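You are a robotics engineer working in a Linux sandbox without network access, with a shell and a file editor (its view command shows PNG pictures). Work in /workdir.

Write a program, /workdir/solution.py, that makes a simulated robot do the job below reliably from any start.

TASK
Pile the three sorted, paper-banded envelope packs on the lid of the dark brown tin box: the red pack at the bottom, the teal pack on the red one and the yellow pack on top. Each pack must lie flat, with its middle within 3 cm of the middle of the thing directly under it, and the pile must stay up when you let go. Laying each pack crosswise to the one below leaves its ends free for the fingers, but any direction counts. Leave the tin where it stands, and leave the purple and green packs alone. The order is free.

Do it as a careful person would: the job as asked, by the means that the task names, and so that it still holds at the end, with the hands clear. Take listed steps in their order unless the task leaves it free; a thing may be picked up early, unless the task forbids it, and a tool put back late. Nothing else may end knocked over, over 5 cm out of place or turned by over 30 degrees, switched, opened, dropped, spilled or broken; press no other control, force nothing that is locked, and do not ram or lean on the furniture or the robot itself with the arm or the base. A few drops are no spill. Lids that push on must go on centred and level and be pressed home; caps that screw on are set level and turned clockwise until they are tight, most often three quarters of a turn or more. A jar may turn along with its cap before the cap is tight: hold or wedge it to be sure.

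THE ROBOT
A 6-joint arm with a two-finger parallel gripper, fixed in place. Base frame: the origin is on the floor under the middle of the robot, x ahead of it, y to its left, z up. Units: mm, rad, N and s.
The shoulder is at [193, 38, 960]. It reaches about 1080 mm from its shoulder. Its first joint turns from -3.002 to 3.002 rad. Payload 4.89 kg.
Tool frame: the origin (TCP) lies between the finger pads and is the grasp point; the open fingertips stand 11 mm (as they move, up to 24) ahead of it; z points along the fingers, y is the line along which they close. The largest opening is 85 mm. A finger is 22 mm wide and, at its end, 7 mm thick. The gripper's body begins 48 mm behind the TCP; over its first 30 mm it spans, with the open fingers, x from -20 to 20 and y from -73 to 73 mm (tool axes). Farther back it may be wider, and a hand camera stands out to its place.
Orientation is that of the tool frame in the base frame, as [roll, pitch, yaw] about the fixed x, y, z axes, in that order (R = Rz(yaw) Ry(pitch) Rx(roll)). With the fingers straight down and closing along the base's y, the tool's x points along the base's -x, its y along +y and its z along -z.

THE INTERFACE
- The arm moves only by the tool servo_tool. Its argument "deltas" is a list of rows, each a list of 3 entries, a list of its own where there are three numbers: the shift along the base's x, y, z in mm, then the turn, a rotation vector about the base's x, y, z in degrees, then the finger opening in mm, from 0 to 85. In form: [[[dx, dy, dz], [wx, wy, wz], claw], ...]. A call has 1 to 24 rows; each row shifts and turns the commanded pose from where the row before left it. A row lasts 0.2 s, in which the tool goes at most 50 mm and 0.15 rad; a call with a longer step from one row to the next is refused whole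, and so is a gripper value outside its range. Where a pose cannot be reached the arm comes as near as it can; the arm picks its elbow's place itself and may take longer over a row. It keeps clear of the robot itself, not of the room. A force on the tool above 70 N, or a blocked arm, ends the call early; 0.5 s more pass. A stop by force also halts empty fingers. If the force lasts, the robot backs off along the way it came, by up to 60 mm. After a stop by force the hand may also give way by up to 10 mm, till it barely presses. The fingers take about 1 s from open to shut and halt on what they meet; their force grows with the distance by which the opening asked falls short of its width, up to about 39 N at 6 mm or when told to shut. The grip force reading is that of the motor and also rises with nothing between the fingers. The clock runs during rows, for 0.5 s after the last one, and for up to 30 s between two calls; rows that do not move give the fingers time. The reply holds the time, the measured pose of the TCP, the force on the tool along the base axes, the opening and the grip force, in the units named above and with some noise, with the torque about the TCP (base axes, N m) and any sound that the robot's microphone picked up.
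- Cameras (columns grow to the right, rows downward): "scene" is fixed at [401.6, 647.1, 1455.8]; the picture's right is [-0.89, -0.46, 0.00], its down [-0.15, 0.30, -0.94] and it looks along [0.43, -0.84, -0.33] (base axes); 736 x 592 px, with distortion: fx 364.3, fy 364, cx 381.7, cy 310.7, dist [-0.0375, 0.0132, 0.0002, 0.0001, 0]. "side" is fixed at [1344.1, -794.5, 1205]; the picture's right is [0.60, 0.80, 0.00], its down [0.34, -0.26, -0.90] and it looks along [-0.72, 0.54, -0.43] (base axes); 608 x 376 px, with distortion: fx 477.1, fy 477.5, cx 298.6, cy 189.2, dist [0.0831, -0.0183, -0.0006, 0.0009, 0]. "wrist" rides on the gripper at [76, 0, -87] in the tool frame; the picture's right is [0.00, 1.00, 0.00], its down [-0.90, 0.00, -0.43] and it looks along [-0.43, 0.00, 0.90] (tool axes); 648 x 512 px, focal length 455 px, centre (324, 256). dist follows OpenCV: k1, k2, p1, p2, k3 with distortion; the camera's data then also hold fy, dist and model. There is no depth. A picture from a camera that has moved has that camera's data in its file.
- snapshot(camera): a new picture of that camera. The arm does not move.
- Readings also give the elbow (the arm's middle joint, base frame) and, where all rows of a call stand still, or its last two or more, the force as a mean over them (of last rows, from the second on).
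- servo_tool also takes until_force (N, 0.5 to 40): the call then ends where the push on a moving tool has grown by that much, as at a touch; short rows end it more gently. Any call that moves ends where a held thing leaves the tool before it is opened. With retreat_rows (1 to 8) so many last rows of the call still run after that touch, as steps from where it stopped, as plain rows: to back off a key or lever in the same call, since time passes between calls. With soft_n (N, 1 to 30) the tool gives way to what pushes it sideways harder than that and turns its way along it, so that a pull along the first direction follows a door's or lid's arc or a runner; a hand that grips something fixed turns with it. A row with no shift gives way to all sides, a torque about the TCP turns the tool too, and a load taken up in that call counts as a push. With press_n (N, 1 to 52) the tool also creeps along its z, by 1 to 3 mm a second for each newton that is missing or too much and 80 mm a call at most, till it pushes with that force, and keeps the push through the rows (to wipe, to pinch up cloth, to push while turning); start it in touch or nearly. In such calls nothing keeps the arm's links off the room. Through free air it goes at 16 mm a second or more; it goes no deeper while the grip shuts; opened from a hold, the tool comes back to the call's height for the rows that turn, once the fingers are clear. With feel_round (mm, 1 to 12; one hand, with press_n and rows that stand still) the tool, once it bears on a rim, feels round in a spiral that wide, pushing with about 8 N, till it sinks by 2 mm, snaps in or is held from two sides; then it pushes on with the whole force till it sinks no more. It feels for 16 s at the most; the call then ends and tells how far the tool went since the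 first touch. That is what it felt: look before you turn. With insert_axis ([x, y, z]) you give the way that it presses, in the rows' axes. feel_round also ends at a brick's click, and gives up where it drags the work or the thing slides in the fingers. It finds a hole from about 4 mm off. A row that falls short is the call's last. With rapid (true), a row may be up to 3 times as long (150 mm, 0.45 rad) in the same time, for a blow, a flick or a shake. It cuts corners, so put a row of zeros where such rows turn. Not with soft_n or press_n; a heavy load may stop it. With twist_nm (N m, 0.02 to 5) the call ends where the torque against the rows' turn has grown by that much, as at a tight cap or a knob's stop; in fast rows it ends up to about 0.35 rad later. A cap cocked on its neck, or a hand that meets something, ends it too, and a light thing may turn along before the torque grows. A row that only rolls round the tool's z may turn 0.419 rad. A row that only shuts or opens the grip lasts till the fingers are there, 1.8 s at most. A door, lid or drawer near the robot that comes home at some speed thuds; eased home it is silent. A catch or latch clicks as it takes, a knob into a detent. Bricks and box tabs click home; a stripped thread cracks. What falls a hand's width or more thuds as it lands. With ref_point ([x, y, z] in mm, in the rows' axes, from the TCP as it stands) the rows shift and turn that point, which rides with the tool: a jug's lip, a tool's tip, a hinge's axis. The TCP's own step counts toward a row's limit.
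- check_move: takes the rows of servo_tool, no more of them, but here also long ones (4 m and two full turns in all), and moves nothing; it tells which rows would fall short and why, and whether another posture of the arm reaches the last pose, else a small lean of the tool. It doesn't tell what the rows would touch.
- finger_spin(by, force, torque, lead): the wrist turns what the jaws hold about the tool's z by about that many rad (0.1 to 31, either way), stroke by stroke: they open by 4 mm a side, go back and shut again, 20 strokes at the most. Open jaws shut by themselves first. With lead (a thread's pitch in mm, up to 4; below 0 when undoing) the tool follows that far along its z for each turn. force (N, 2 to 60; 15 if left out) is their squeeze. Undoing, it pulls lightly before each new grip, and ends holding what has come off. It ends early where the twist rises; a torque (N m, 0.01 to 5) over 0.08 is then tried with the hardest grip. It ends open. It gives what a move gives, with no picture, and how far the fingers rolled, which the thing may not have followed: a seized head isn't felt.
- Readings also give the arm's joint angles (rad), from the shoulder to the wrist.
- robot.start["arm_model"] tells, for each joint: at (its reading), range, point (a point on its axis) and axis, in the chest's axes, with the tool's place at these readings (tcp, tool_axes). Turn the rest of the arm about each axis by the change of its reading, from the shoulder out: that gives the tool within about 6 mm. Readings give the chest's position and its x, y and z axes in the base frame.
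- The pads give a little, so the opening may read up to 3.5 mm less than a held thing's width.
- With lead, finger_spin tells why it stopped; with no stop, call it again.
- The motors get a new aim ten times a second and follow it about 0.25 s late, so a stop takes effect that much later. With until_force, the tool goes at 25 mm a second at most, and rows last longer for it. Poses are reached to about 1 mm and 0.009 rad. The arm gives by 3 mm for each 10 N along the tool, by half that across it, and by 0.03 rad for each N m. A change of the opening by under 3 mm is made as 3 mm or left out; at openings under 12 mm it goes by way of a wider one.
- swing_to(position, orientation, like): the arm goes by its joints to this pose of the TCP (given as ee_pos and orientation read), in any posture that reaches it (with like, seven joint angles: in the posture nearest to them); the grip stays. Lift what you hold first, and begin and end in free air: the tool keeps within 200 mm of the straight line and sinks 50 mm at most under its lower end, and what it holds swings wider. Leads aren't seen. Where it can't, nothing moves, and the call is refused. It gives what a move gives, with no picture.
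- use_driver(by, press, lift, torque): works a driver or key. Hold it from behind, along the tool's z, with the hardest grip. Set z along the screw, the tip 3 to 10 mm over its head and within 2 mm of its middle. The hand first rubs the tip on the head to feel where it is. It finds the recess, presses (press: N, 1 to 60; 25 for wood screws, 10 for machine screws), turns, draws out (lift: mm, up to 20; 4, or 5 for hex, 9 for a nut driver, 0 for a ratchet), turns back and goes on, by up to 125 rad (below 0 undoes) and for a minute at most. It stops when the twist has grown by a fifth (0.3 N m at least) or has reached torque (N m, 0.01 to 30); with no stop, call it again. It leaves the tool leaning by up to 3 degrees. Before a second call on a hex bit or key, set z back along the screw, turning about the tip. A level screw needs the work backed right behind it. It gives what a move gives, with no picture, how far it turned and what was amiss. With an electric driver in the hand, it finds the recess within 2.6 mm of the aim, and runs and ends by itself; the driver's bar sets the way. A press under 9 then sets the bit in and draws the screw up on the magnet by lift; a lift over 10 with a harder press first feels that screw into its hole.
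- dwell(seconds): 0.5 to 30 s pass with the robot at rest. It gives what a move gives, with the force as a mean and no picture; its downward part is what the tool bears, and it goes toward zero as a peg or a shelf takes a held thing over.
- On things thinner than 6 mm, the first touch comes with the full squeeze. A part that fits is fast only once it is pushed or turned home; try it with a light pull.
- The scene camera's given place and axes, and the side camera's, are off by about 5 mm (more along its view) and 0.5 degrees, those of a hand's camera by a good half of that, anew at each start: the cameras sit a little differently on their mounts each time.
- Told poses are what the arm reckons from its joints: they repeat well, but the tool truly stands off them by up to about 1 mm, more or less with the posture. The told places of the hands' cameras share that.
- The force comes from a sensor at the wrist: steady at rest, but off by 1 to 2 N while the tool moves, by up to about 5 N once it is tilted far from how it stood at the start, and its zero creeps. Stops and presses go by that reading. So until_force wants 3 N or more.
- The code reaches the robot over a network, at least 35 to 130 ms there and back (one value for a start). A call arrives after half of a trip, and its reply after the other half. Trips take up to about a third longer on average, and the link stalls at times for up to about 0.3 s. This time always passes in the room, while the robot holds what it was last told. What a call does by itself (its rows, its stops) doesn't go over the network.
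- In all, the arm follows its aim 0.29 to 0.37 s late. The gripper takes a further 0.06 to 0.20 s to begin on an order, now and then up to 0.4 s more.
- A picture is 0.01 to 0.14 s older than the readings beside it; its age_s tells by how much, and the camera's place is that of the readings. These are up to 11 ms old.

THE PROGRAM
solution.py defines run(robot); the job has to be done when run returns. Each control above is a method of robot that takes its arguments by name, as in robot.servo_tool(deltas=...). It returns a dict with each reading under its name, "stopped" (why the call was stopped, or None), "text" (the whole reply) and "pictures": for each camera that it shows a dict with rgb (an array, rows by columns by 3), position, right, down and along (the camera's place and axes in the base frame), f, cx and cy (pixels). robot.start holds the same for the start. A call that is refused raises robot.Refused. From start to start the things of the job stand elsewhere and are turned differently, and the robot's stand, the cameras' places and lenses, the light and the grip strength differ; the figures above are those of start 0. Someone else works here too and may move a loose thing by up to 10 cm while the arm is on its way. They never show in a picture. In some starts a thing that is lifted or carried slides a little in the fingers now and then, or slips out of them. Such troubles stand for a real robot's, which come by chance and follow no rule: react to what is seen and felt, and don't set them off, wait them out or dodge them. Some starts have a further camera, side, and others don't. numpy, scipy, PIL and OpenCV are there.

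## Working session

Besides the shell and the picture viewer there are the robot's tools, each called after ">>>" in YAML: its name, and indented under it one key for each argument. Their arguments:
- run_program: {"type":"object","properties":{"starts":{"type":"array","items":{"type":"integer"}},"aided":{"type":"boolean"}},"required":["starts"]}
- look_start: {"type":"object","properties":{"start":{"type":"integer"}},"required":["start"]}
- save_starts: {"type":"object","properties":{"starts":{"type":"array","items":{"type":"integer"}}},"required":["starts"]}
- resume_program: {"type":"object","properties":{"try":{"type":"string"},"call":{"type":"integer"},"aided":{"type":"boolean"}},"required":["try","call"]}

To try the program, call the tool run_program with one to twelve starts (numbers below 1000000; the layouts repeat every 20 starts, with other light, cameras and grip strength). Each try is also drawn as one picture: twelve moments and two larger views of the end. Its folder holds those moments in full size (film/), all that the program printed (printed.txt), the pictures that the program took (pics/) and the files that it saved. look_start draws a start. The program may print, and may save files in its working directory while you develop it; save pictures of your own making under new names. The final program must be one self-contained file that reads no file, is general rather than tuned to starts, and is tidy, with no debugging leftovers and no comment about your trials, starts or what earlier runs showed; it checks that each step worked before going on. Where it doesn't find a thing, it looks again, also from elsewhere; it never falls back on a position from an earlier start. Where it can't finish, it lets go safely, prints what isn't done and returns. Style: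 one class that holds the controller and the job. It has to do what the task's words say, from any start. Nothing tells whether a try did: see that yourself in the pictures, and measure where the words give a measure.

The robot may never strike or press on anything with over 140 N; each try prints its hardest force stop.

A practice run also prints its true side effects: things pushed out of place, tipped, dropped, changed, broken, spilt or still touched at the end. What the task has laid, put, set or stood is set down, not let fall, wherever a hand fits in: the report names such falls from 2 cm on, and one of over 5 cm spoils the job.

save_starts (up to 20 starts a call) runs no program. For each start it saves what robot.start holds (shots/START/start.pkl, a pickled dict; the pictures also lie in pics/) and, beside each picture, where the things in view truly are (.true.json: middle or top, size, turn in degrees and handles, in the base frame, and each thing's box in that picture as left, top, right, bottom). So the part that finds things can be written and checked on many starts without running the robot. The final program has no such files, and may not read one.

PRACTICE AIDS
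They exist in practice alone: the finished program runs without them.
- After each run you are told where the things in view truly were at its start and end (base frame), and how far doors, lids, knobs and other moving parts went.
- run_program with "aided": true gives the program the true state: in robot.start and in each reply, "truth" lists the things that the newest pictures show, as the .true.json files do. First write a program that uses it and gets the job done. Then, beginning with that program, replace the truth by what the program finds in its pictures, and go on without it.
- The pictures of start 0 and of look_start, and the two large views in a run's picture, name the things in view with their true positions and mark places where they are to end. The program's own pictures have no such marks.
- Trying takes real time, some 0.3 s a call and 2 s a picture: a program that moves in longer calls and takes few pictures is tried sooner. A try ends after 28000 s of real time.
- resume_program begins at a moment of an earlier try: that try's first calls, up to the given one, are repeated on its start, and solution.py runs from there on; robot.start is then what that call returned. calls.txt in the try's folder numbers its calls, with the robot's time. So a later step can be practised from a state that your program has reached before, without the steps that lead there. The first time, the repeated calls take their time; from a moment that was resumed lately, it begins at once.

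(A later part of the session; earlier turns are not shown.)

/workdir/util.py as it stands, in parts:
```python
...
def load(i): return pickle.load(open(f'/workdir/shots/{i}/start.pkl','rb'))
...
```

View /workdir/v/top0.png

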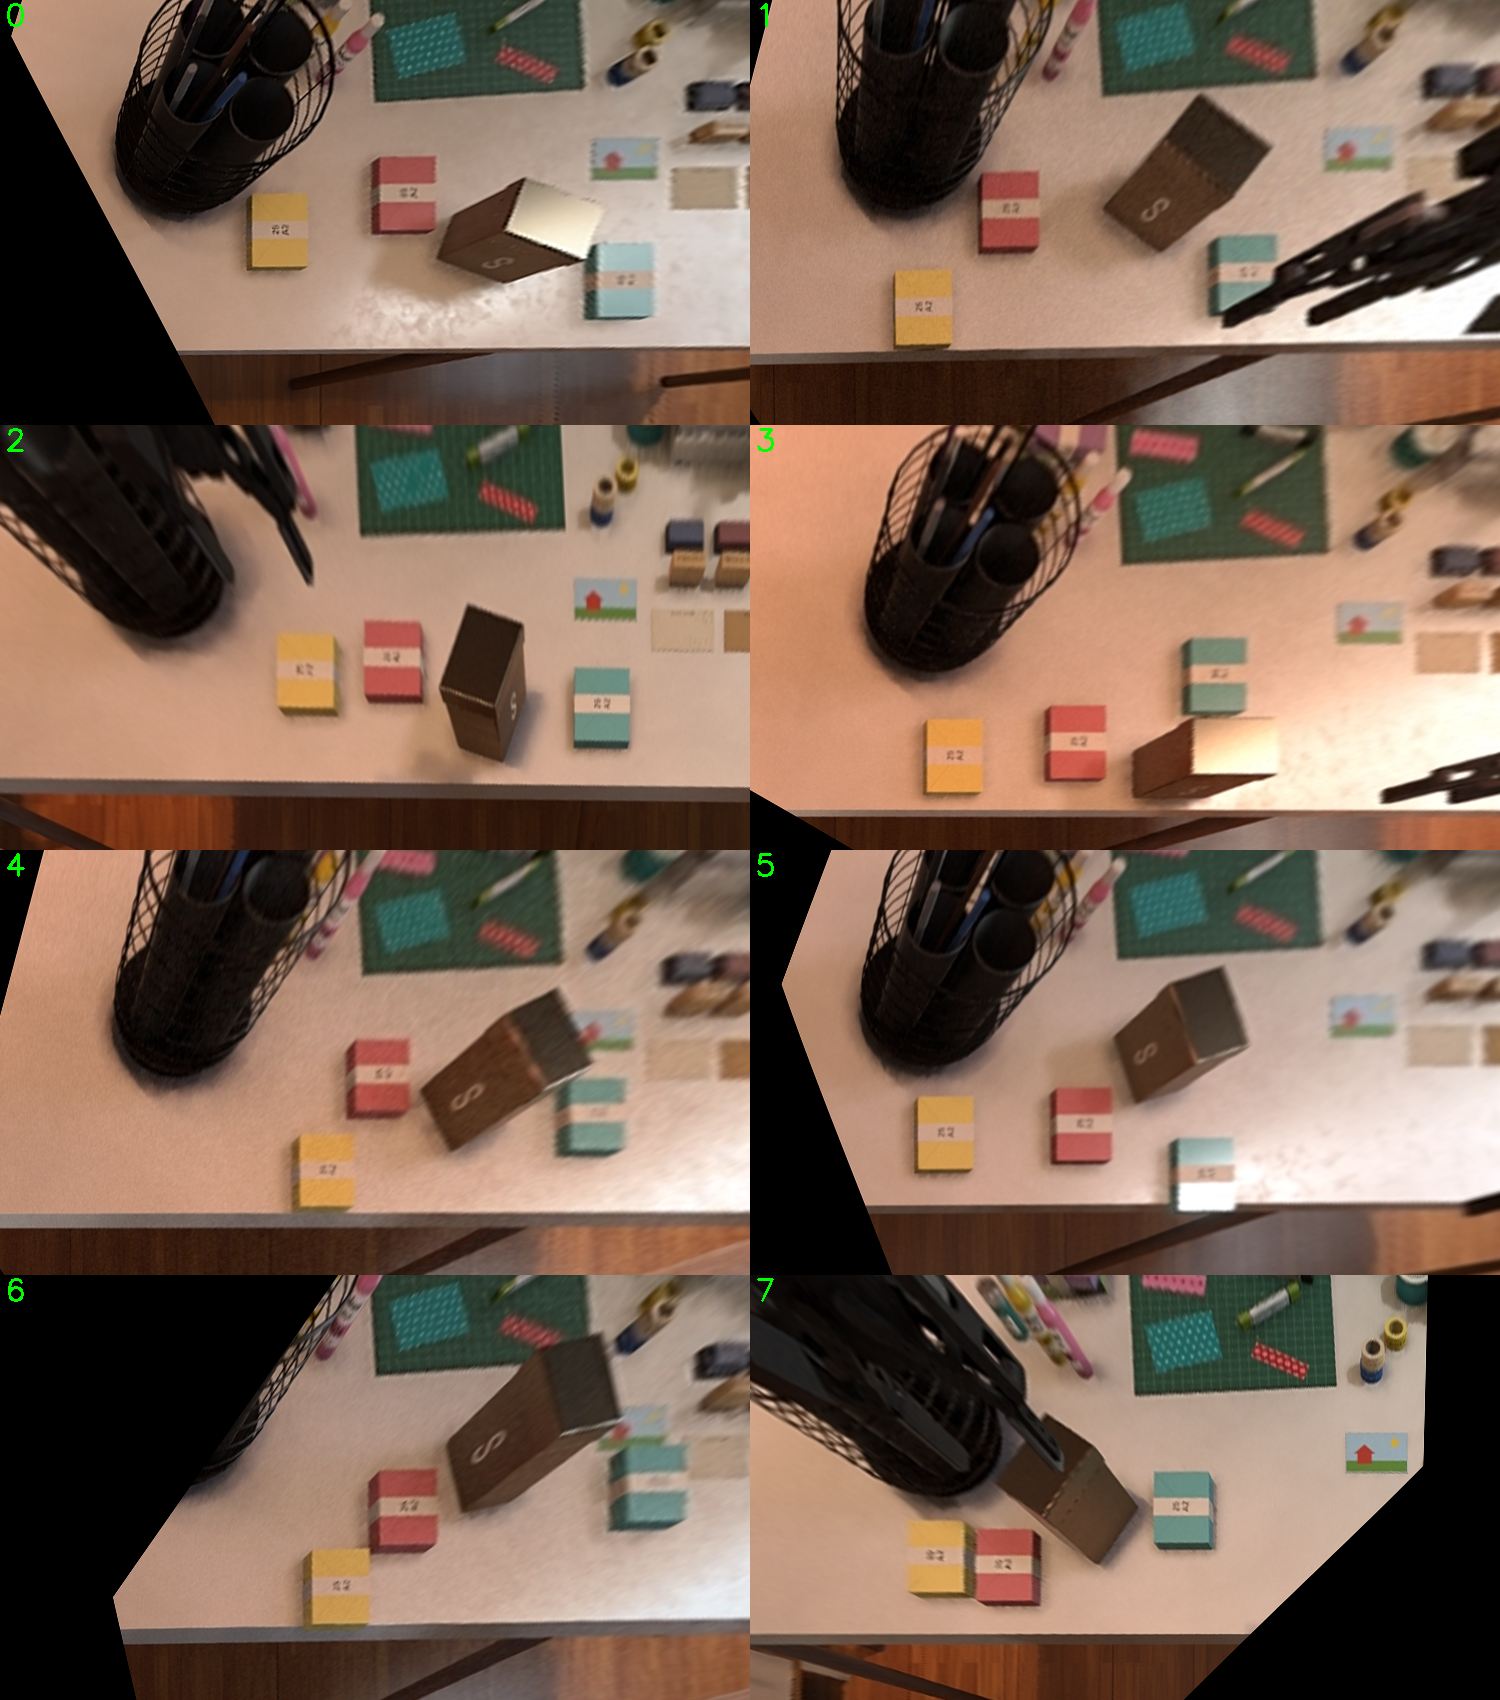

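View /workdir/v/top1.png

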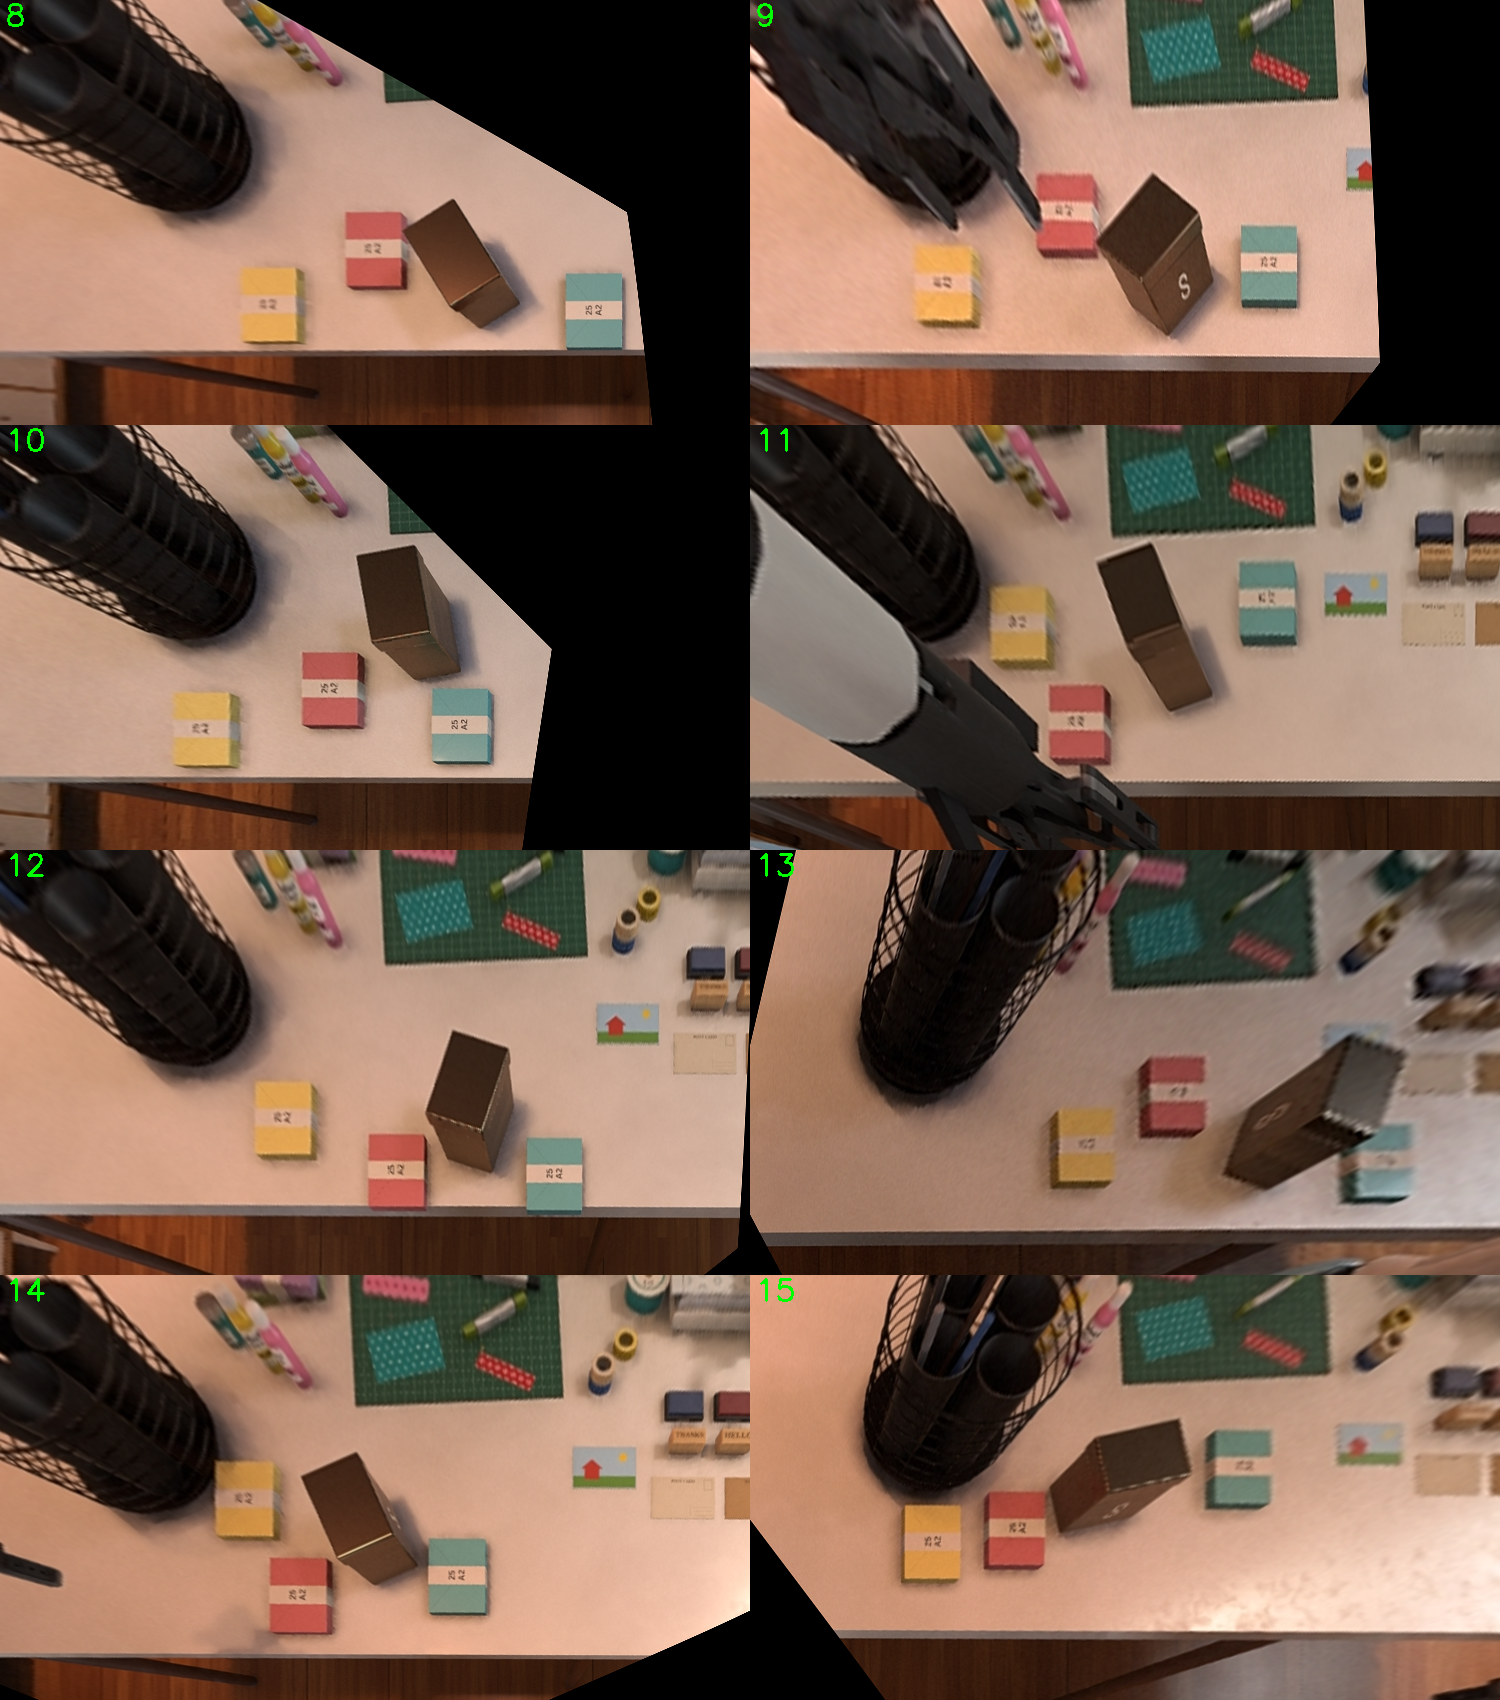

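View /workdir/v/top2.png

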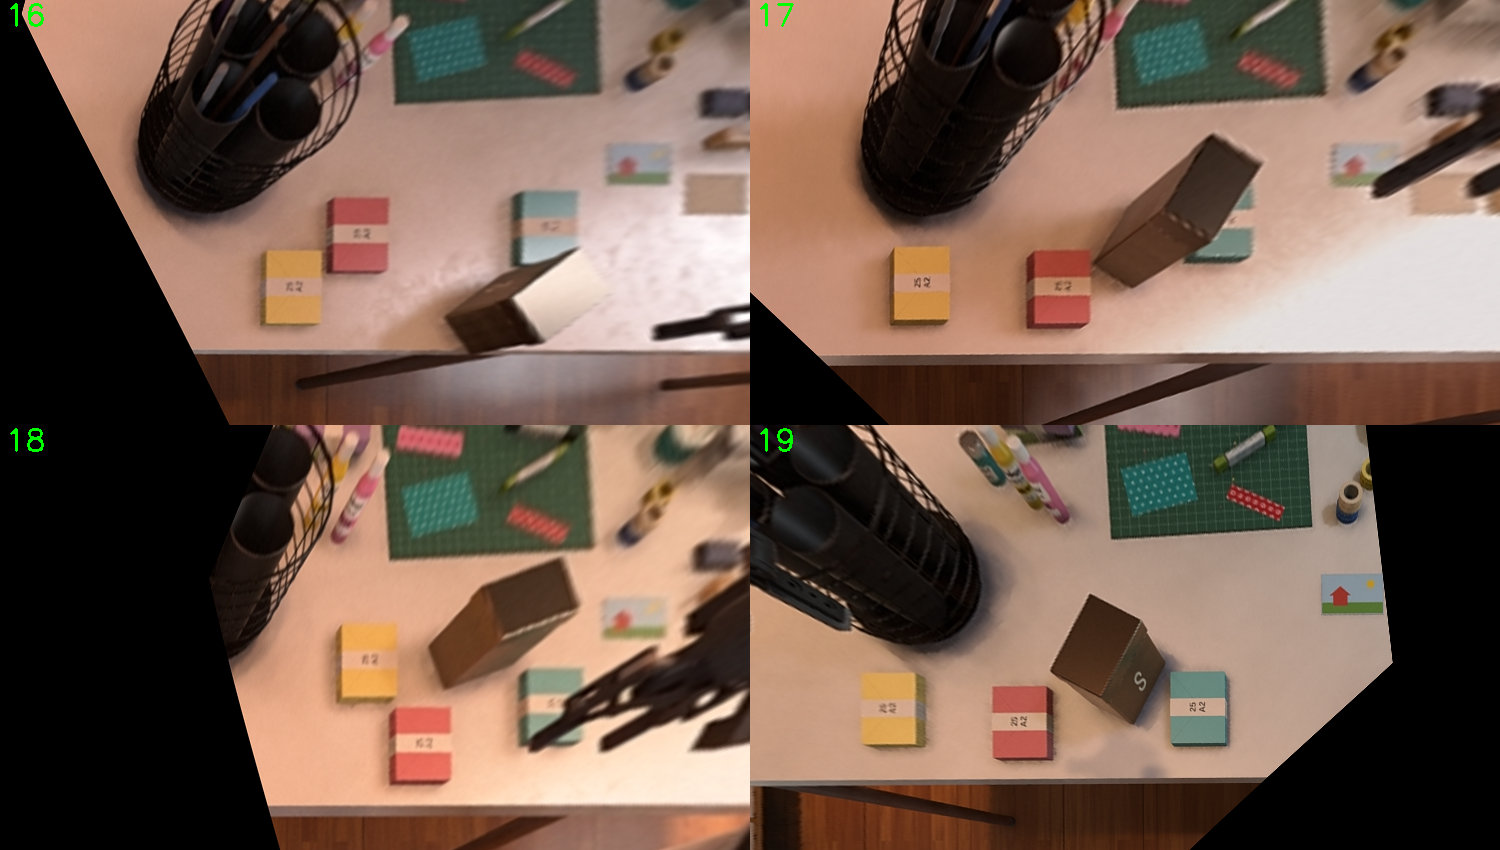

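```bash
cd /workdir; cat > kin.py <<'E'
import numpy as np
from scipy.spatial.transform import Rotation as Rot
Z=np.array([0,0,1.])
BASE=np.array([60.,0,960.]); L1=425.; L2=392.; D4=134.; D5=100.; D6=242.1
def fk(q):
    j1,j2,_,j4,j5,j6,j7=q
    a=np.array([np.cos(j1),np.sin(j1),0]); n=np.cross(Z,a)
    el=BASE+L1*(np.sin(j2)*a+np.cos(j2)*Z)
    w1=el+L2*(np.sin(j2+j4)*a+np.cos(j2+j4)*Z)
    th=j2+j4-j5
    w=np.cos(th)*a-np.sin(th)*Z; d=-(np.sin(th)*a+np.cos(th)*Z)
    W=w1+D4*n+D5*w
    z=np.cos(j6)*n+np.sin(j6)*d
    x0=-w; y0=np.cross(z,x0)
    x=np.cos(j7)*x0+np.sin(j7)*y0
    return W+D6*z,np.c_[x,np.cross(z,x),z]
def ik(p,R,branch):
    z=R[:,2]; W=p-D6*z-BASE
    r=np.hypot(W[0],W[1])
    if r<=D4: return None
    j1=np.arctan2(W[1],W[0])-np.arcsin(D4/r)
    a=np.array([np.cos(j1),np.sin(j1),0]); n=np.cross(Z,a)
    j6=branch*np.arccos(np.clip(z@n,-1,1))
    d=(z-(z@n)*n)/np.sin(j6)
    th=np.arctan2(-d@a,-d@Z)
    w=np.cos(th)*a-np.sin(th)*Z
    w1=W-D5*w; u,v=w1@a,w1@Z
    c=(u*u+v*v-L1*L1-L2*L2)/(2*L1*L2)
    if abs(c)>1: return None
    j4=np.arccos(c); j2=np.arctan2(u,v)-np.arctan2(L2*np.sin(j4),L1+L2*c)
    j5=(j2+j4-th+1.335)%(2*np.pi)-1.335
    j7=np.arctan2(R[:,0]@np.cross(z,-w),R[:,0]@-w)
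    return np.array([j1,j2,0,j4,j5,j6,j7])
def frame(heading,tilt,roll):
    """heading: azimuth of lean; tilt from straight down; roll 0 = camera on upper/outer side"""
    h,t,r=np.radians([heading,tilt,roll])
    a=np.array([np.cos(h),np.sin(h),0]); z=np.sin(t)*a-np.cos(t)*Z; x0=np.cos(t)*a+np.sin(t)*Z
    x=np.cos(r)*x0+np.sin(r)*np.cross(z,x0)
    return np.c_[x,np.cross(z,x),z]
if __name__=='__main__':
    import pickle
    for i in range(20):
        s=pickle.load(open(f'shots/{i}/start.pkl','rb'))
        p,R=fk(s['arm_model']['at']); R0=Rot.from_euler('xyz',s['orientation']).as_matrix()
        print(np.round(p-s['ee_pos'],1),np.round(np.degrees(Rot.from_matrix(R@R0.T).magnitude()),2),np.round(ik(np.array(s['ee_pos']),R0,1)-s['arm_model']['at'],3), s['arm_model']['point'][0])
E
python3 kin.py
cat > base.py <<'E'
import time
class B:
    def __init__(s,robot):
        s.r=robot; s.take(robot.start); s.p=s.mp.copy(); s.R=s.mR.copy(); s.g=85.
    def take(s,o):
        s.o=o; s.mp=np.array(o['ee_pos']); s.mR=Rot.from_euler('xyz',o['orientation']).as_matrix(); return o
    def rows(s,p,R,g=None,step=45,ang=7.5,n=1):
        dp=np.array(p,float)-s.p; rv=Rot.from_matrix(R@s.R.T).as_rotvec(degrees=True)
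        n=int(max(n,np.ceil(np.linalg.norm(dp)/step),np.ceil(np.linalg.norm(rv)/ang)))
        return [[list(map(float,dp/n)),list(map(float,rv/n)),float(s.g if g is None else g)] for _ in range(n)]
    def move(s,p,R=None,g=None,step=45,ang=7.5,n=1,hold=0,**k):
        R=s.R if R is None else R
        rows=s.rows(p,R,g,step,ang,n)
        if g is not None: s.g=g
        rows+=[[[0,0,0],[0,0,0],float(s.g)]]*hold
        for i in range(0,len(rows),24):
            o=s.take(s.r.servo_tool(deltas=rows[i:i+24],**k))
            if o['stopped']: break
        s.p=np.array(p,float); s.R=R
        s.show('move',p)
        if o['stopped'] or 'press_n' in k: s.p=s.mp.copy()
        return o
    def show(s,w,p=None):
        o=s.o
        print(w,None if p is None else np.round(p,1),'->',o['ee_pos'],'dR',np.round(Rot.from_matrix(s.mR@s.R.T).as_rotvec(degrees=True),2),'F',o['ft_force'],'T',o['torque'],'g',o['grip_width'],o['grip_force'],'q',o['joint angles'],'t',o['time'],'STOP',o['stopped'],list(o.get('pictures',{}).keys()))
    def snap(s,c='wrist'):
        o=s.take(s.r.snapshot(camera=c))
        if 'truth' in o: print('  truth',[(t['name'][:6],t['centre'],t.get('yaw'),t.get('tilt')) for t in o['truth'] if t['name'][:3] in('env','sea')] if isinstance(o['truth'],list) else o['truth'])
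        return o
E
mk(){ sed '/^if __name__/,$d' kin.py > solution.py; cat base.py $1 >> solution.py; }
cat > e1.py <<'E'
def run(robot):
    b=B(robot)
    print(robot.start.get('truth'))
    b.move([b.p[0],b.p[1],1200]); print(b.o['text'])
    for y in (-450,-150,150):
        b.move([720,y,1200],frame(0,0,180)); b.snap()
    b.move([620,-150,1150],frame(0,0,90)); b.snap(); b.snap('scene')
    print(b.o['text'])
    p=np.array([700,-150,1050.]); R=frame(-15,90,90); q=ik(p,R,-1); print(q)
    try:
        o=b.take(robot.swing_to(position=list(p),orientation=list(Rot.from_matrix(R).as_euler('xyz')),like=list(q))); b.p=p; b.R=R; b.show('swing'); print(o['text'])
    except robot.Refused as e: print('refused',e); return
    b.snap('scene'); b.snap('side'); b.snap()
    for y in range(-700,401,100):
        for h in (-45,-20,0,20,45):
            p=np.array([500,y,743.]); R=frame(h,90,90); q=ik(p,R,-1)
            mid=np.array([600,y,950.])
            rows=[[list(mid-b.p),list(Rot.from_matrix(R@b.R.T).as_rotvec(degrees=True)),85],[list(p-mid),[0,0,0],85]]
            o=robot.check_move(deltas=rows)
            print(y,h,None if q is None else np.round(q,2),o['text'][:400].replace('\n',' | '))
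    print(o)
E
mk e1.py; echo 'sed "/^if __name__/,\$d" kin.py > solution.py; cat base.py $1 >> solution.py' > mk.sh; chmod +x mk.sh
```

```text
[ 0.1  0.1 -0.2] 0.03 [-0. -0.  0. -0. -0. -0.  0.] [60.0, 0.0, 0.0]
[ 0.1 -0.2  0. ] 0.05 [ 0.    -0.     0.     0.    -0.     0.     0.001] [60.0, 0.0, 0.0]
[ 0.  -0.1 -0.2] 0.06 [ 0.    -0.     0.    -0.    -0.001  0.     0.001] [60.0, 0.0, 0.0]
[-0.1  0.1 -0.1] 0.06 [ 0.    -0.     0.     0.     0.001  0.     0.001] [60.0, 0.0, 0.0]
[-0.  -0.1 -0. ] 0.02 [ 0. -0.  0.  0.  0.  0.  0.] [60.0, 0.0, 0.0]
[0.1 0.2 0. ] 0.06 [ 0.     0.     0.     0.     0.001  0.001 -0.   ] [60.0, 0.0, 0.0]
[ 0.1 -0.1 -0.2] 0.04 [-0.    -0.001  0.     0.    -0.    -0.     0.001] [60.0, 0.0, 0.0]
[-0.2 -0.1 -0.1] 0.03 [ 0.     0.     0.    -0.001 -0.    -0.    -0.   ] [60.0, 0.0, 0.0]
[ 0.1 -0.   0.1] 0.09 [-0.    -0.001  0.     0.001  0.002  0.    -0.001] [60.0, 0.0, 0.0]
[-0.   0.3 -0.2] 0.07 [-0.001  0.     0.    -0.001 -0.001 -0.001 -0.   ] [60.0, 0.0, 0.0]
[ 0.   0.1 -0.3] 0.08 [-0.     0.001  0.    -0.002 -0.002  0.     0.001] [60.0, 0.0, 0.0]
[0.1 0.2 0. ] 0.07 [-0.001  0.001  0.    -0.001 -0.001 -0.    -0.001] [60.0, 0.0, 0.0]
[-0.   0.4 -0. ] 0.07 [-0.001 -0.     0.     0.    -0.     0.     0.001] [60.0, 0.0, 0.0]
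[-0.2  0.  -0.3] 0.03 [ 0.001 -0.     0.    -0.001 -0.     0.001  0.001] [60.0, 0.0, 0.0]
[ 0.2  0.1 -0.1] 0.03 [ 0.    -0.001  0.     0.    -0.     0.001  0.   ] [60.0, 0.0, 0.0]
[ 0.  -0.1 -0.1] 0.02 [-0. -0.  0.  0. -0. -0.  0.] [60.0, 0.0, 0.0]
[-0.2  0.2 -0. ] 0.06 [-0.     0.     0.    -0.     0.001  0.    -0.001] [60.0, 0.0, 0.0]
[-0.2  0.1 -0.1] 0.07 [ 0.     0.001  0.    -0.001 -0.001  0.001  0.001] [60.0, 0.0, 0.0]
[ 0.3  0.  -0.1] 0.06 [-0.    -0.     0.     0.    -0.001  0.     0.001] [60.0, 0.0, 0.0]
[0.2 0.  0. ] 0.08 [ 0.    -0.     0.    -0.    -0.001  0.001 -0.001] [60.0, 0.0, 0.0]
```

>>> run_program:
  starts: [0]
  aided: true

```text
start 0: the program crashed; ended at 5 s after 3 calls; force stops 0; side effects: none; picture: runs/002_start0/film.png
truly, at the start (base frame, mm): envelope pack middle [905.0, -206.0, 743.0], turned 0.0 degrees; sealed keepsake tin middle [800.0, -364.0, 782.0], turned -111.0 degrees; envelope pack middle [729.0, -634.0, 743.0], turned 0.0 degrees; envelope pack middle [834.0, 47.0, 743.0], turned 0.0 degrees
truly, at the end (base frame, mm): envelope pack middle [905.0, -206.0, 743.0], turned 0.0 degrees; sealed keepsake tin middle [800.0, -364.0, 782.0], turned -111.0 degrees; envelope pack middle [729.0, -634.0, 743.0], turned 0.0 degrees; envelope pack middle [834.0, 47.0, 743.0], turned 0.0 degrees
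[{'name': 'envelope pack', 'centre': [905.0, -206.0, 743.0], 'size': [146.0, 111.0, 16.0], 'yaw': 0.0, 'tilt': 0, 'foot_top_z': [735.0, 751.0]}, {'name': 'sealed keepsake tin', 'centre': [800.0, -364.0, 782.0], 'size': [150.0, 100.0, 95.0], 'yaw': -111.0, 'tilt': 0, 'foot_top_z': [735.0, 830.0]}, {'name': 'envelope pack', 'centre': [729.0, -634.0, 743.0], 'size': [146.0, 111.0, 16.0], 'yaw': 0.0, 'tilt': 0, 'foot_top_z': [735.0, 751.0]}, {'name': 'envelope pack', 'centre': [834.0, 47.0, 743.0], 'size': [146.0, 111.0, 16.0], 'yaw': 0.0, 'tilt': 0, 'foot_top_z': [735.0, 751.0]}]
move [ 310.2 -384.6 1200. ] -> [310.3, -384.2, 1200.2] dR [-0.07  0.    0.  ] F [-0.1, -0.5, -0.1] T [0.06, 0.0, 0.0] g 85.2 0.1 q [-1.29, -0.115, 0.0, 1.534, 1.419, 1.571, -1.29] t 1.6 STOP None []
time: 1.6
ee_pos: [310.3, -384.2, 1200.2]
orientation: [-3.14, 0.0, 3.141]
ft_force: [-0.1, -0.5, -0.1]
torque: [0.06, 0.0, 0.0]
grip_width: 85.2
grip_force: 0.1
joint angles: [-1.29, -0.115, 0.0, 1.534, 1.419, 1.571, -1.29]
elbow: [53.0, 49.0, 1381.9]
joints allow a turn about the tool's z of: [4.189, -1.745]
chest position: [-0.1, -0.1, 960.0]
chest axes: [[1.0, 0.0, 0.0], [0.0, 1.0, 0.0], [0.0, 0.0, 1.0]]
move [ 720 -450 1200] -> [692.8, -444.0, 1198.5] dR [-0.09 -0.11 -0.03] F [-0.4, -0.2, -0.2] T [0.03, -0.04, 0.01] g 85.2 0.1 q [-0.785, 0.934, 0.0, 0.019, 0.955, 1.571, -0.785] t 4.5 STOP None []
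Traceback (most recent call last):
  File "solution.py", line 74, in run
    b.move([720,y,1200],frame(0,0,180)); b.snap()
                                         ~~~~~~^^
  File "solution.py", line 66, in snap
    o=s.take(s.r.snapshot(camera=c))
  File "solution.py", line 45, in take
    s.o=o; s.mp=np.array(o['ee_pos']); s.mR=Rot.from_euler('xyz',o['orientation']).as_matrix(); return o
                         ~^^^^^^^^^^
KeyError: 'ee_pos'
```

```bash
cd /workdir; python3 - <<'E'
s=open('base.py').read()
s=s.replace("o=s.take(s.r.snapshot(camera=c))","o=s.r.snapshot(camera=c)")
open('base.py','w').write(s)
s=open('e1.py').read()
s=s.replace("""    for y in (-450,-150,150):
        b.move([720,y,1200],frame(0,0,180)); b.snap()
    b.move([620,-150,1150],frame(0,0,90)); b.snap(); b.snap('scene')
""","""    for x,y in ((560,-450),(620,-150),(620,150)):
        b.move([x,y,1200],frame(0,0,180)); o=b.snap()
    print({k:v for k,v in o.items() if k!='pictures'})
    b.move([620,-150,1150],frame(0,0,90)); b.snap(); b.snap('scene')
""")
open('e1.py','w').write(s)
E
./mk.sh e1.py; ls runs/*; cat runs/002_start0/calls.txt
```

```text
calls.txt
film
film.png
pics
printed.txt
solution.py
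1 1.6 s servo_tool
2 4.5 s servo_tool
3 4.7 s snapshot
```

>>> run_program:
  starts: [0]
  aided: true

```text
start 0: the program ran to its end; ended at 27 s after 74 calls; force stops 0; side effects: none; picture: runs/003_start0/film.png
truly, at the start (base frame, mm): envelope pack middle [905.0, -206.0, 743.0], turned 0.0 degrees; sealed keepsake tin middle [800.0, -364.0, 782.0], turned -111.0 degrees; envelope pack middle [729.0, -634.0, 743.0], turned 0.0 degrees; envelope pack middle [834.0, 47.0, 743.0], turned 0.0 degrees
truly, at the end (base frame, mm): envelope pack middle [905.0, -206.0, 743.0], turned 0.0 degrees; sealed keepsake tin middle [800.0, -364.0, 782.0], turned -111.0 degrees; envelope pack middle [729.0, -634.0, 743.0], turned 0.0 degrees; envelope pack middle [834.0, 47.0, 743.0], turned 0.0 degrees
very row is in reach
200 0 [ 0.29  0.89  0.    2.46  1.79 -1.87  1.57] every row is in reach
200 20 [-0.08  0.95  0.    2.57  1.94 -1.14  1.57] every row is in reach
200 45 [-0.41  0.91  0.    2.49  1.83 -0.37  1.57] every row is in reach
300 -45 [ 0.8   1.43  0.    1.44  4.44 -3.12 -1.57] would fall short: row 1, 2 (row 1: the arm would meet the robot's body; short by 136.0 mm and 0.157 rad; no clear posture reaches the last pose from here; it does with the tool turned by [-0.192, -0.192, 0.0] rad about the base axes)
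300 -20 [ 0.75  0.9   0.    2.03  1.35 -2.67  1.57] would fall short: row 2 (row 2: the arm would meet the robot's body; short by 16.0 mm and 0.0 rad; no clear posture reaches the last pose from here; it does with the tool turned by [-0.087, -0.244, 0.0] rad about the base axes)
300 0 [ 0.61  0.87  0.    2.25  1.55 -2.18  1.57] every row is in reach
300 20 [ 0.34  0.88  0.    2.4   1.71 -1.56  1.57] every row is in reach
300 45 [-0.02  0.88  0.    2.42  1.73 -0.77  1.57] every row is in reach
400 -45 [ 0.92  1.51  0.    1.11  4.2  -3.01 -1.57] would fall short: row 1, 2 (row 1: the arm would meet the robot's body; short by 206.0 mm and 0.192 rad; no clear posture reaches the last pose from here; it does with the tool turned by [-0.192, -0.192, 0.0] rad about the base axes)
400 -20 [ 0.9   0.97  0.    1.75  1.15 -2.82  1.57] would fall short: row 1, 2 (row 1: the arm would meet the robot's body; short by 30.0 mm and 0.0 rad; no clear posture reaches the last pose from here; it does with the tool turned by [-0.087, -0.244, 0.0] rad about the base axes)
400 0 [ 0.81  0.9   0.    2.    1.33 -2.38  1.57] every row is in reach
400 20 [ 0.62  0.87  0.    2.19  1.49 -1.84  1.57] every row is in reach
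400 45 [ 0.32  0.87  0.    2.27  1.56 -1.1   1.57] every row is in reach
{'stopped': None, 'text': 'every row is in reach', 'every row is in reach': '', 'truth': [{'name': 'envelope pack', 'centre': [905.0, -206.0, 743.0], 'size': [146.0, 111.0, 16.0], 'yaw': 0.0, 'tilt': 0, 'foot_top_z': [735.0, 751.0]}, {'name': 'sealed keepsake tin', 'centre': [800.0, -364.0, 782.0], 'size': [150.0, 100.0, 95.0], 'yaw': -111.0, 'tilt': 0, 'foot_top_z': [735.0, 830.0]}, {'name': 'envelope pack', 'centre': [729.0, -634.0, 743.0], 'size': [146.0, 111.0, 16.0], 'yaw': 0.0, 'tilt': 0, 'foot_top_z': [735.0, 751.0]}, {'name': 'envelope pack', 'centre': [834.0, 47.0, 743.0], 'size': [146.0, 111.0, 16.0], 'yaw': 0.0, 'tilt': 0, 'foot_top_z': [735.0, 751.0]}], 'pictures': {}}
```

```bash
cd /workdir; grep -v truth runs/003_start0/printed.txt | cut -c1-200 | sed 's/; no clear.*//; s/would fall short//' ; ls runs/003_start0/pics; python3 -c "
import cv2,glob,numpy as np
fs=sorted(glob.glob('runs/003_start0/pics/*.png')); print(fs)
ims=[cv2.resize(cv2.imread(f),(648,512)) for f in fs if '000_' not in f]
while len(ims)%3: ims.append(ims[0]*0)
cv2.imwrite('v/a.png',np.vstack([np.hstack(ims[k:k+3]) for k in range(0,len(ims),3)]))"
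```

```text
[{'name': 'envelope pack', 'centre': [905.0, -206.0, 743.0], 'size': [146.0, 111.0, 16.0], 'yaw': 0.0, 'tilt': 0, 'foot_top_z': [735.0, 751.0]}, {'name': 'sealed keepsake tin', 'centre': [800.0, -364.
move [ 310.2 -384.6 1200. ] -> [310.3, -384.1, 1200.2] dR [-0.07  0.    0.  ] F [0.0, -0.2, -0.5] T [0.02, -0.01, -0.02] g 85.2 0.1 q [-1.29, -0.117, 0.0, 1.534, 1.419, 1.571, -1.29] t 1.5 STOP None [
time: 1.5
ee_pos: [310.3, -384.1, 1200.2]
orientation: [-3.14, 0.0, 3.141]
ft_force: [0.0, -0.2, -0.5]
torque: [0.02, -0.01, -0.02]
grip_width: 85.2
grip_force: 0.1
joint angles: [-1.29, -0.117, 0.0, 1.534, 1.419, 1.571, -1.29]
elbow: [53.0, 49.0, 1381.9]
joints allow a turn about the tool's z of: [4.189, -1.745]
chest position: [-0.1, -0.1, 960.0]
chest axes: [[1.0, 0.0, 0.0], [0.0, 1.0, 0.0], [0.0, 0.0, 1.0]]
move [ 560 -450 1200] -> [560.4, -449.1, 1199.6] dR [-0.02  0.11 -0.03] F [0.1, -0.3, 0.6] T [0.04, 0.02, 0.02] g 85.2 0.1 q [-0.932, 0.435, 0.0, 0.887, 1.321, 1.573, -0.932] t 3.7 STOP None []
move [ 620 -150 1200] -> [620.1, -149.7, 1200.3] dR [-0.02  0.   -0.03] F [0.0, 0.2, 0.1] T [-0.03, -0.03, 0.0] g 85.2 0.1 q [-0.494, 0.183, 0.0, 1.222, 1.405, 1.571, -0.494] t 6.9 STOP None []
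move [ 620  150 1200] -> [620.2, 150.4, 1200.0] dR [-0.21  0.   -0.02] F [-0.3, -0.6, 0.1] T [0.1, -0.06, 0.01] g 85.2 0.1 q [0.03, 0.185, 0.0, 1.222, 1.405, 1.574, 0.031] t 9.2 STOP None []
move [ 620 -150 1150] -> [620.2, -149.3, 1149.9] dR [ 0.23 -0.09 -0.13] F [-0.2, 0.3, 0.0] T [-0.05, -0.03, 0.01] g 85.2 0.0 q [-0.496, 0.169, 0.0, 1.368, 1.539, 1.567, -2.063] t 13.5 STOP None []
time: 13.5
ee_pos: [620.2, -149.3, 1149.9]
orientation: [-3.14, 0.004, -1.573]
ft_force: [-0.2, 0.3, 0.0]
torque: [-0.05, -0.03, 0.01]
grip_width: 85.2
grip_force: 0.0
joint angles: [-0.496, 0.169, 0.0, 1.368, 1.539, 1.567, -2.063]
elbow: [126.1, -28.0, 1379.0]
joints allow a turn about the tool's z of: [5.061, -0.873]
chest position: [-0.1, -0.1, 960.0]
chest axes: [[1.0, 0.0, 0.0], [0.0, 1.0, 0.0], [0.0, 0.0, 1.0]]
[-0.54024462  0.176537    0.          2.01623153  0.62197221 -1.2923511
  1.57079633]
swing None -> [699.9, -149.5, 1050.0] dR [0.14 0.09 0.32] F [-1.5, -0.7, -3.1] T [-0.16, -0.32, 0.28] g 85.2 0.0 q [-0.543, 0.176, 0.0, 2.016, 0.62, -1.286, 1.571] t 18.8 STOP None []
time: 18.8
ee_pos: [699.9, -149.5, 1050.0]
orientation: [-1.573, 0.002, -1.827]
ft_force: [-1.5, -0.7, -3.1]
torque: [-0.16, -0.32, 0.28]
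grip_width: 85.2
grip_force: 0.0
joint angles: [-0.543, 0.176, 0.0, 2.016, 0.62, -1.286, 1.571]
elbow: [127.0, -32.1, 1378.1]
chest position: [-0.1, -0.1, 960.0]
chest axes: [[1.0, 0.0, 0.0], [0.0, 1.0, 0.0], [0.0, 0.0, 1.0]]
-700 -45 [-1.33  1.04  0.    1.53  1.   -1.03  1.57] every row is in reach
-700 -20 [-1.45  1.13  0.    1.3   0.86 -0.47  1.57] every row is in reach
-700 0 [-1.48  1.27  0.    0.96  0.66 -0.09  1.57] every row is in reach
-700 20 None every row is in reach
-700 45 None : row 1, 2 (row 1: joint 3 at its end (1 is at the shoulder); short by 100.0 mm and 0.192 rad
-600 -45 [-1.28  0.95  0.    1.82  1.2  -1.08  1.57] every row is in reach
-600 -20 [-1.42  1.    0.    1.65  1.08 -0.5   1.57] every row is in reach
-600 0 [-1.47  1.1   0.    1.39  0.91 -0.1   1.57] every row is in reach
-600 20 [-1.46  1.67  0.    0.68  3.92 -0.24 -1.57] every row is in reach
-600 45 None : row 1, 2 (row 1: joint 3 at its end (1 is at the shoulder); short by 24.0 mm and 0.052 rad; another posture of the arm reaches the last pose)
-500 -45 [-1.21  0.89  0.    2.07  1.38 -1.15  1.57] every row is in reach
-500 -20 [-1.39  0.92  0.    1.94  1.28 -0.53  1.57] every row is in reach
-500 0 [-1.45  0.98  0.    1.72  1.13 -0.13  1.57] every row is in reach
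-500 20 [-1.44  1.5   0.    1.16  4.23 -0.22 -1.57] every row is in reach
-500 45 [-1.38  1.69  0.    0.62  3.88 -0.59 -1.57] every row is in reach
-400 -45 [-1.09  0.87  0.    2.27  1.56 -1.26  1.57] every row is in reach
-400 -20 [-1.34  0.87  0.    2.19  1.49 -0.58  1.57] every row is in reach
-400 0 [-1.42  0.9   0.    2.    1.33 -0.15  1.57] every row is in reach
-400 20 [-1.41  1.42  0.    1.49  4.48 -0.19 -1.57] every row is in reach
-400 45 [-1.34  1.51  0.    1.11  4.2  -0.56 -1.57] every row is in reach
-300 -45 [-0.91  0.88  0.    2.42  1.73 -1.44  1.57] every row is in reach
-300 -20 [-1.25  0.88  0.    2.4   1.71 -0.67  1.57] : row 2 (row 2: the arm would meet the robot's body; short by 10.0 mm and 0.0 rad
-300 0 [-1.37  0.87  0.    2.25  1.55 -0.2   1.57] every row is in reach
-300 20 [-1.38  1.39  0.    1.75  4.72 -0.15 -1.57] every row is in reach
-300 45 [-1.3   1.43  0.    1.44  4.44 -0.52 -1.57] every row is in reach
-200 -45 [-0.63  0.91  0.    2.49  1.83 -1.73  1.57] every row is in reach
-200 -20 [-1.09  0.95  0.    2.57  1.94 -0.83  1.57] : row 2 (row 2: the arm would meet the robot's body; short by 29.0 mm and 0.0 rad
-200 0 [-1.29  0.89  0.    2.46  1.79 -0.28  1.57] : row 2 (row 2: the arm would meet the robot's body; short by 24.0 mm and 0.0 rad
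-200 20 [-1.31  1.42  0.    1.96 -1.33 -0.09 -1.57] every row is in reach
-200 45 [-1.24  1.39  0.    1.7   4.66 -0.46 -1.57] every row is in reach
-100 -45 [-0.24  0.9   0.    2.47  1.8  -2.11  1.57] every row is in reach
-100 -20 [-0.76  1.02  0.    2.65  2.1  -1.16  1.57] : row 2 (row 2: the arm would meet the robot's body; short by 19.0 mm and 0.0 rad
-100 0 [-1.12  1.    0.    2.62  2.05 -0.45  1.57] : row 2 (row 2: the arm would meet the robot's body; short by 30.0 mm and 0.0 rad
-100 20 [-1.21  0.9   0.    2.47  1.79 -0.01  1.57] : row 2 (row 2: the arm would meet the robot's body; short by 27.0 mm and 0.0 rad
-100 45 [-1.15  1.41  0.    1.89  4.87 -0.36 -1.57] every row is in reach
0 -45 [ 0.13  0.87  0.    2.36  1.66 -2.49  1.57] every row is in reach
0 -20 [-0.26  0.98  0.    2.61  2.01 -1.66  1.57] every row is in reach
0 0 [-0.74  1.08  0.    2.69  2.19 -0.83  1.57] : row 2 (row 2: the arm would meet the robot's body; short by 25.0 mm and 0.0 rad
0 20 [-1.    0.98  0.    2.61  2.01 -0.22  1.57] : row 2 (row 2: the arm would meet the robot's body; short by 26.0 mm and 0.0 rad
0 45 [-1.    1.45  0.    2.04 -1.23 -0.22 -1.57] every row is in reach
100 -45 [ 0.43  0.87  0.    2.19  1.49 -2.79  1.57] : row 1, 2 (row 1: the arm would meet the robot's body; short by 13.0 mm and 0.017 rad
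100 -20 [ 0.21  0.9   0.    2.47  1.79 -2.13  1.57] every row is in reach
100 0 [-0.18  1.    0.    2.62  2.05 -1.39  1.57] every row is in reach
100 20 [-0.6   1.02  0.    2.65  2.1  -0.62  1.57] : row 2 (row 2: the arm would meet the robot's body; short by 10.0 mm and 0.0 rad
100 45 [-0.76  0.9   0.    2.47  1.8  -0.02  1.57] every row is in reach
200 -45 [ 0.65  0.91  0.    1.97  1.3  -3.    1.57] : row 1, 2 (row 1: the arm would meet the robot's body; short by 71.0 mm and 0.105 rad
200 -20 [ 0.54  0.87  0.    2.27  1.56 -2.46  1.57] every row is in reach
200 0 [ 0.29  0.89  0.    2.46  1.79 -1.87  1.57] every row is in reach
200 20 [-0.08  0.95  0.    2.57  1.94 -1.14  1.57] every row is in reach
200 45 [-0.41  0.91  0.    2.49  1.83 -0.37  1.57] every row is in reach
300 -45 [ 0.8   1.43  0.    1.44  4.44 -3.12 -1.57] : row 1, 2 (row 1: the arm would meet the robot's body; short by 136.0 mm and 0.157 rad
300 -20 [ 0.75  0.9   0.    2.03  1.35 -2.67  1.57] : row 2 (row 2: the arm would meet the robot's body; short by 16.0 mm and 0.0 rad
300 0 [ 0.61  0.87  0.    2.25  1.55 -2.18  1.57] every row is in reach
300 20 [ 0.34  0.88  0.    2.4   1.71 -1.56  1.57] every row is in reach
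300 45 [-0.02  0.88  0.    2.42  1.73 -0.77  1.57] every row is in reach
400 -45 [ 0.92  1.51  0.    1.11  4.2  -3.01 -1.57] : row 1, 2 (row 1: the arm would meet the robot's body; short by 206.0 mm and 0.192 rad
400 -20 [ 0.9   0.97  0.    1.75  1.15 -2.82  1.57] : row 1, 2 (row 1: the arm would meet the robot's body; short by 30.0 mm and 0.0 rad
400 0 [ 0.81  0.9   0.    2.    1.33 -2.38  1.57] every row is in reach
400 20 [ 0.62  0.87  0.    2.19  1.49 -1.84  1.57] every row is in reach
400 45 [ 0.32  0.87  0.    2.27  1.56 -1.1   1.57] every row is in reach
000_scene.json
000_scene.png
000_side.json
000_side.png
000_wrist.json
000_wrist.png
003_wrist.json
003_wrist.png
006_wrist.json
006_wrist.png
008_wrist.json
008_wrist.png
011_wrist.json
011_wrist.png
012_scene.json
012_scene.png
015_scene.json
015_scene.png
016_side.json
016_side.png
017_wrist.json
017_wrist.png
['runs/003_start0/pics/000_scene.png', 'runs/003_start0/pics/000_side.png', 'runs/003_start0/pics/000_wrist.png', 'runs/003_start0/pics/003_wrist.png', 'runs/003_start0/pics/006_wrist.png', 'runs/003_start0/pics/008_wrist.png', 'runs/003_start0/pics/011_wrist.png', 'runs/003_start0/pics/012_scene.png', 'runs/003_start0/pics/015_scene.png', 'runs/003_start0/pics/016_side.png', 'runs/003_start0/pics/017_wrist.png']
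```

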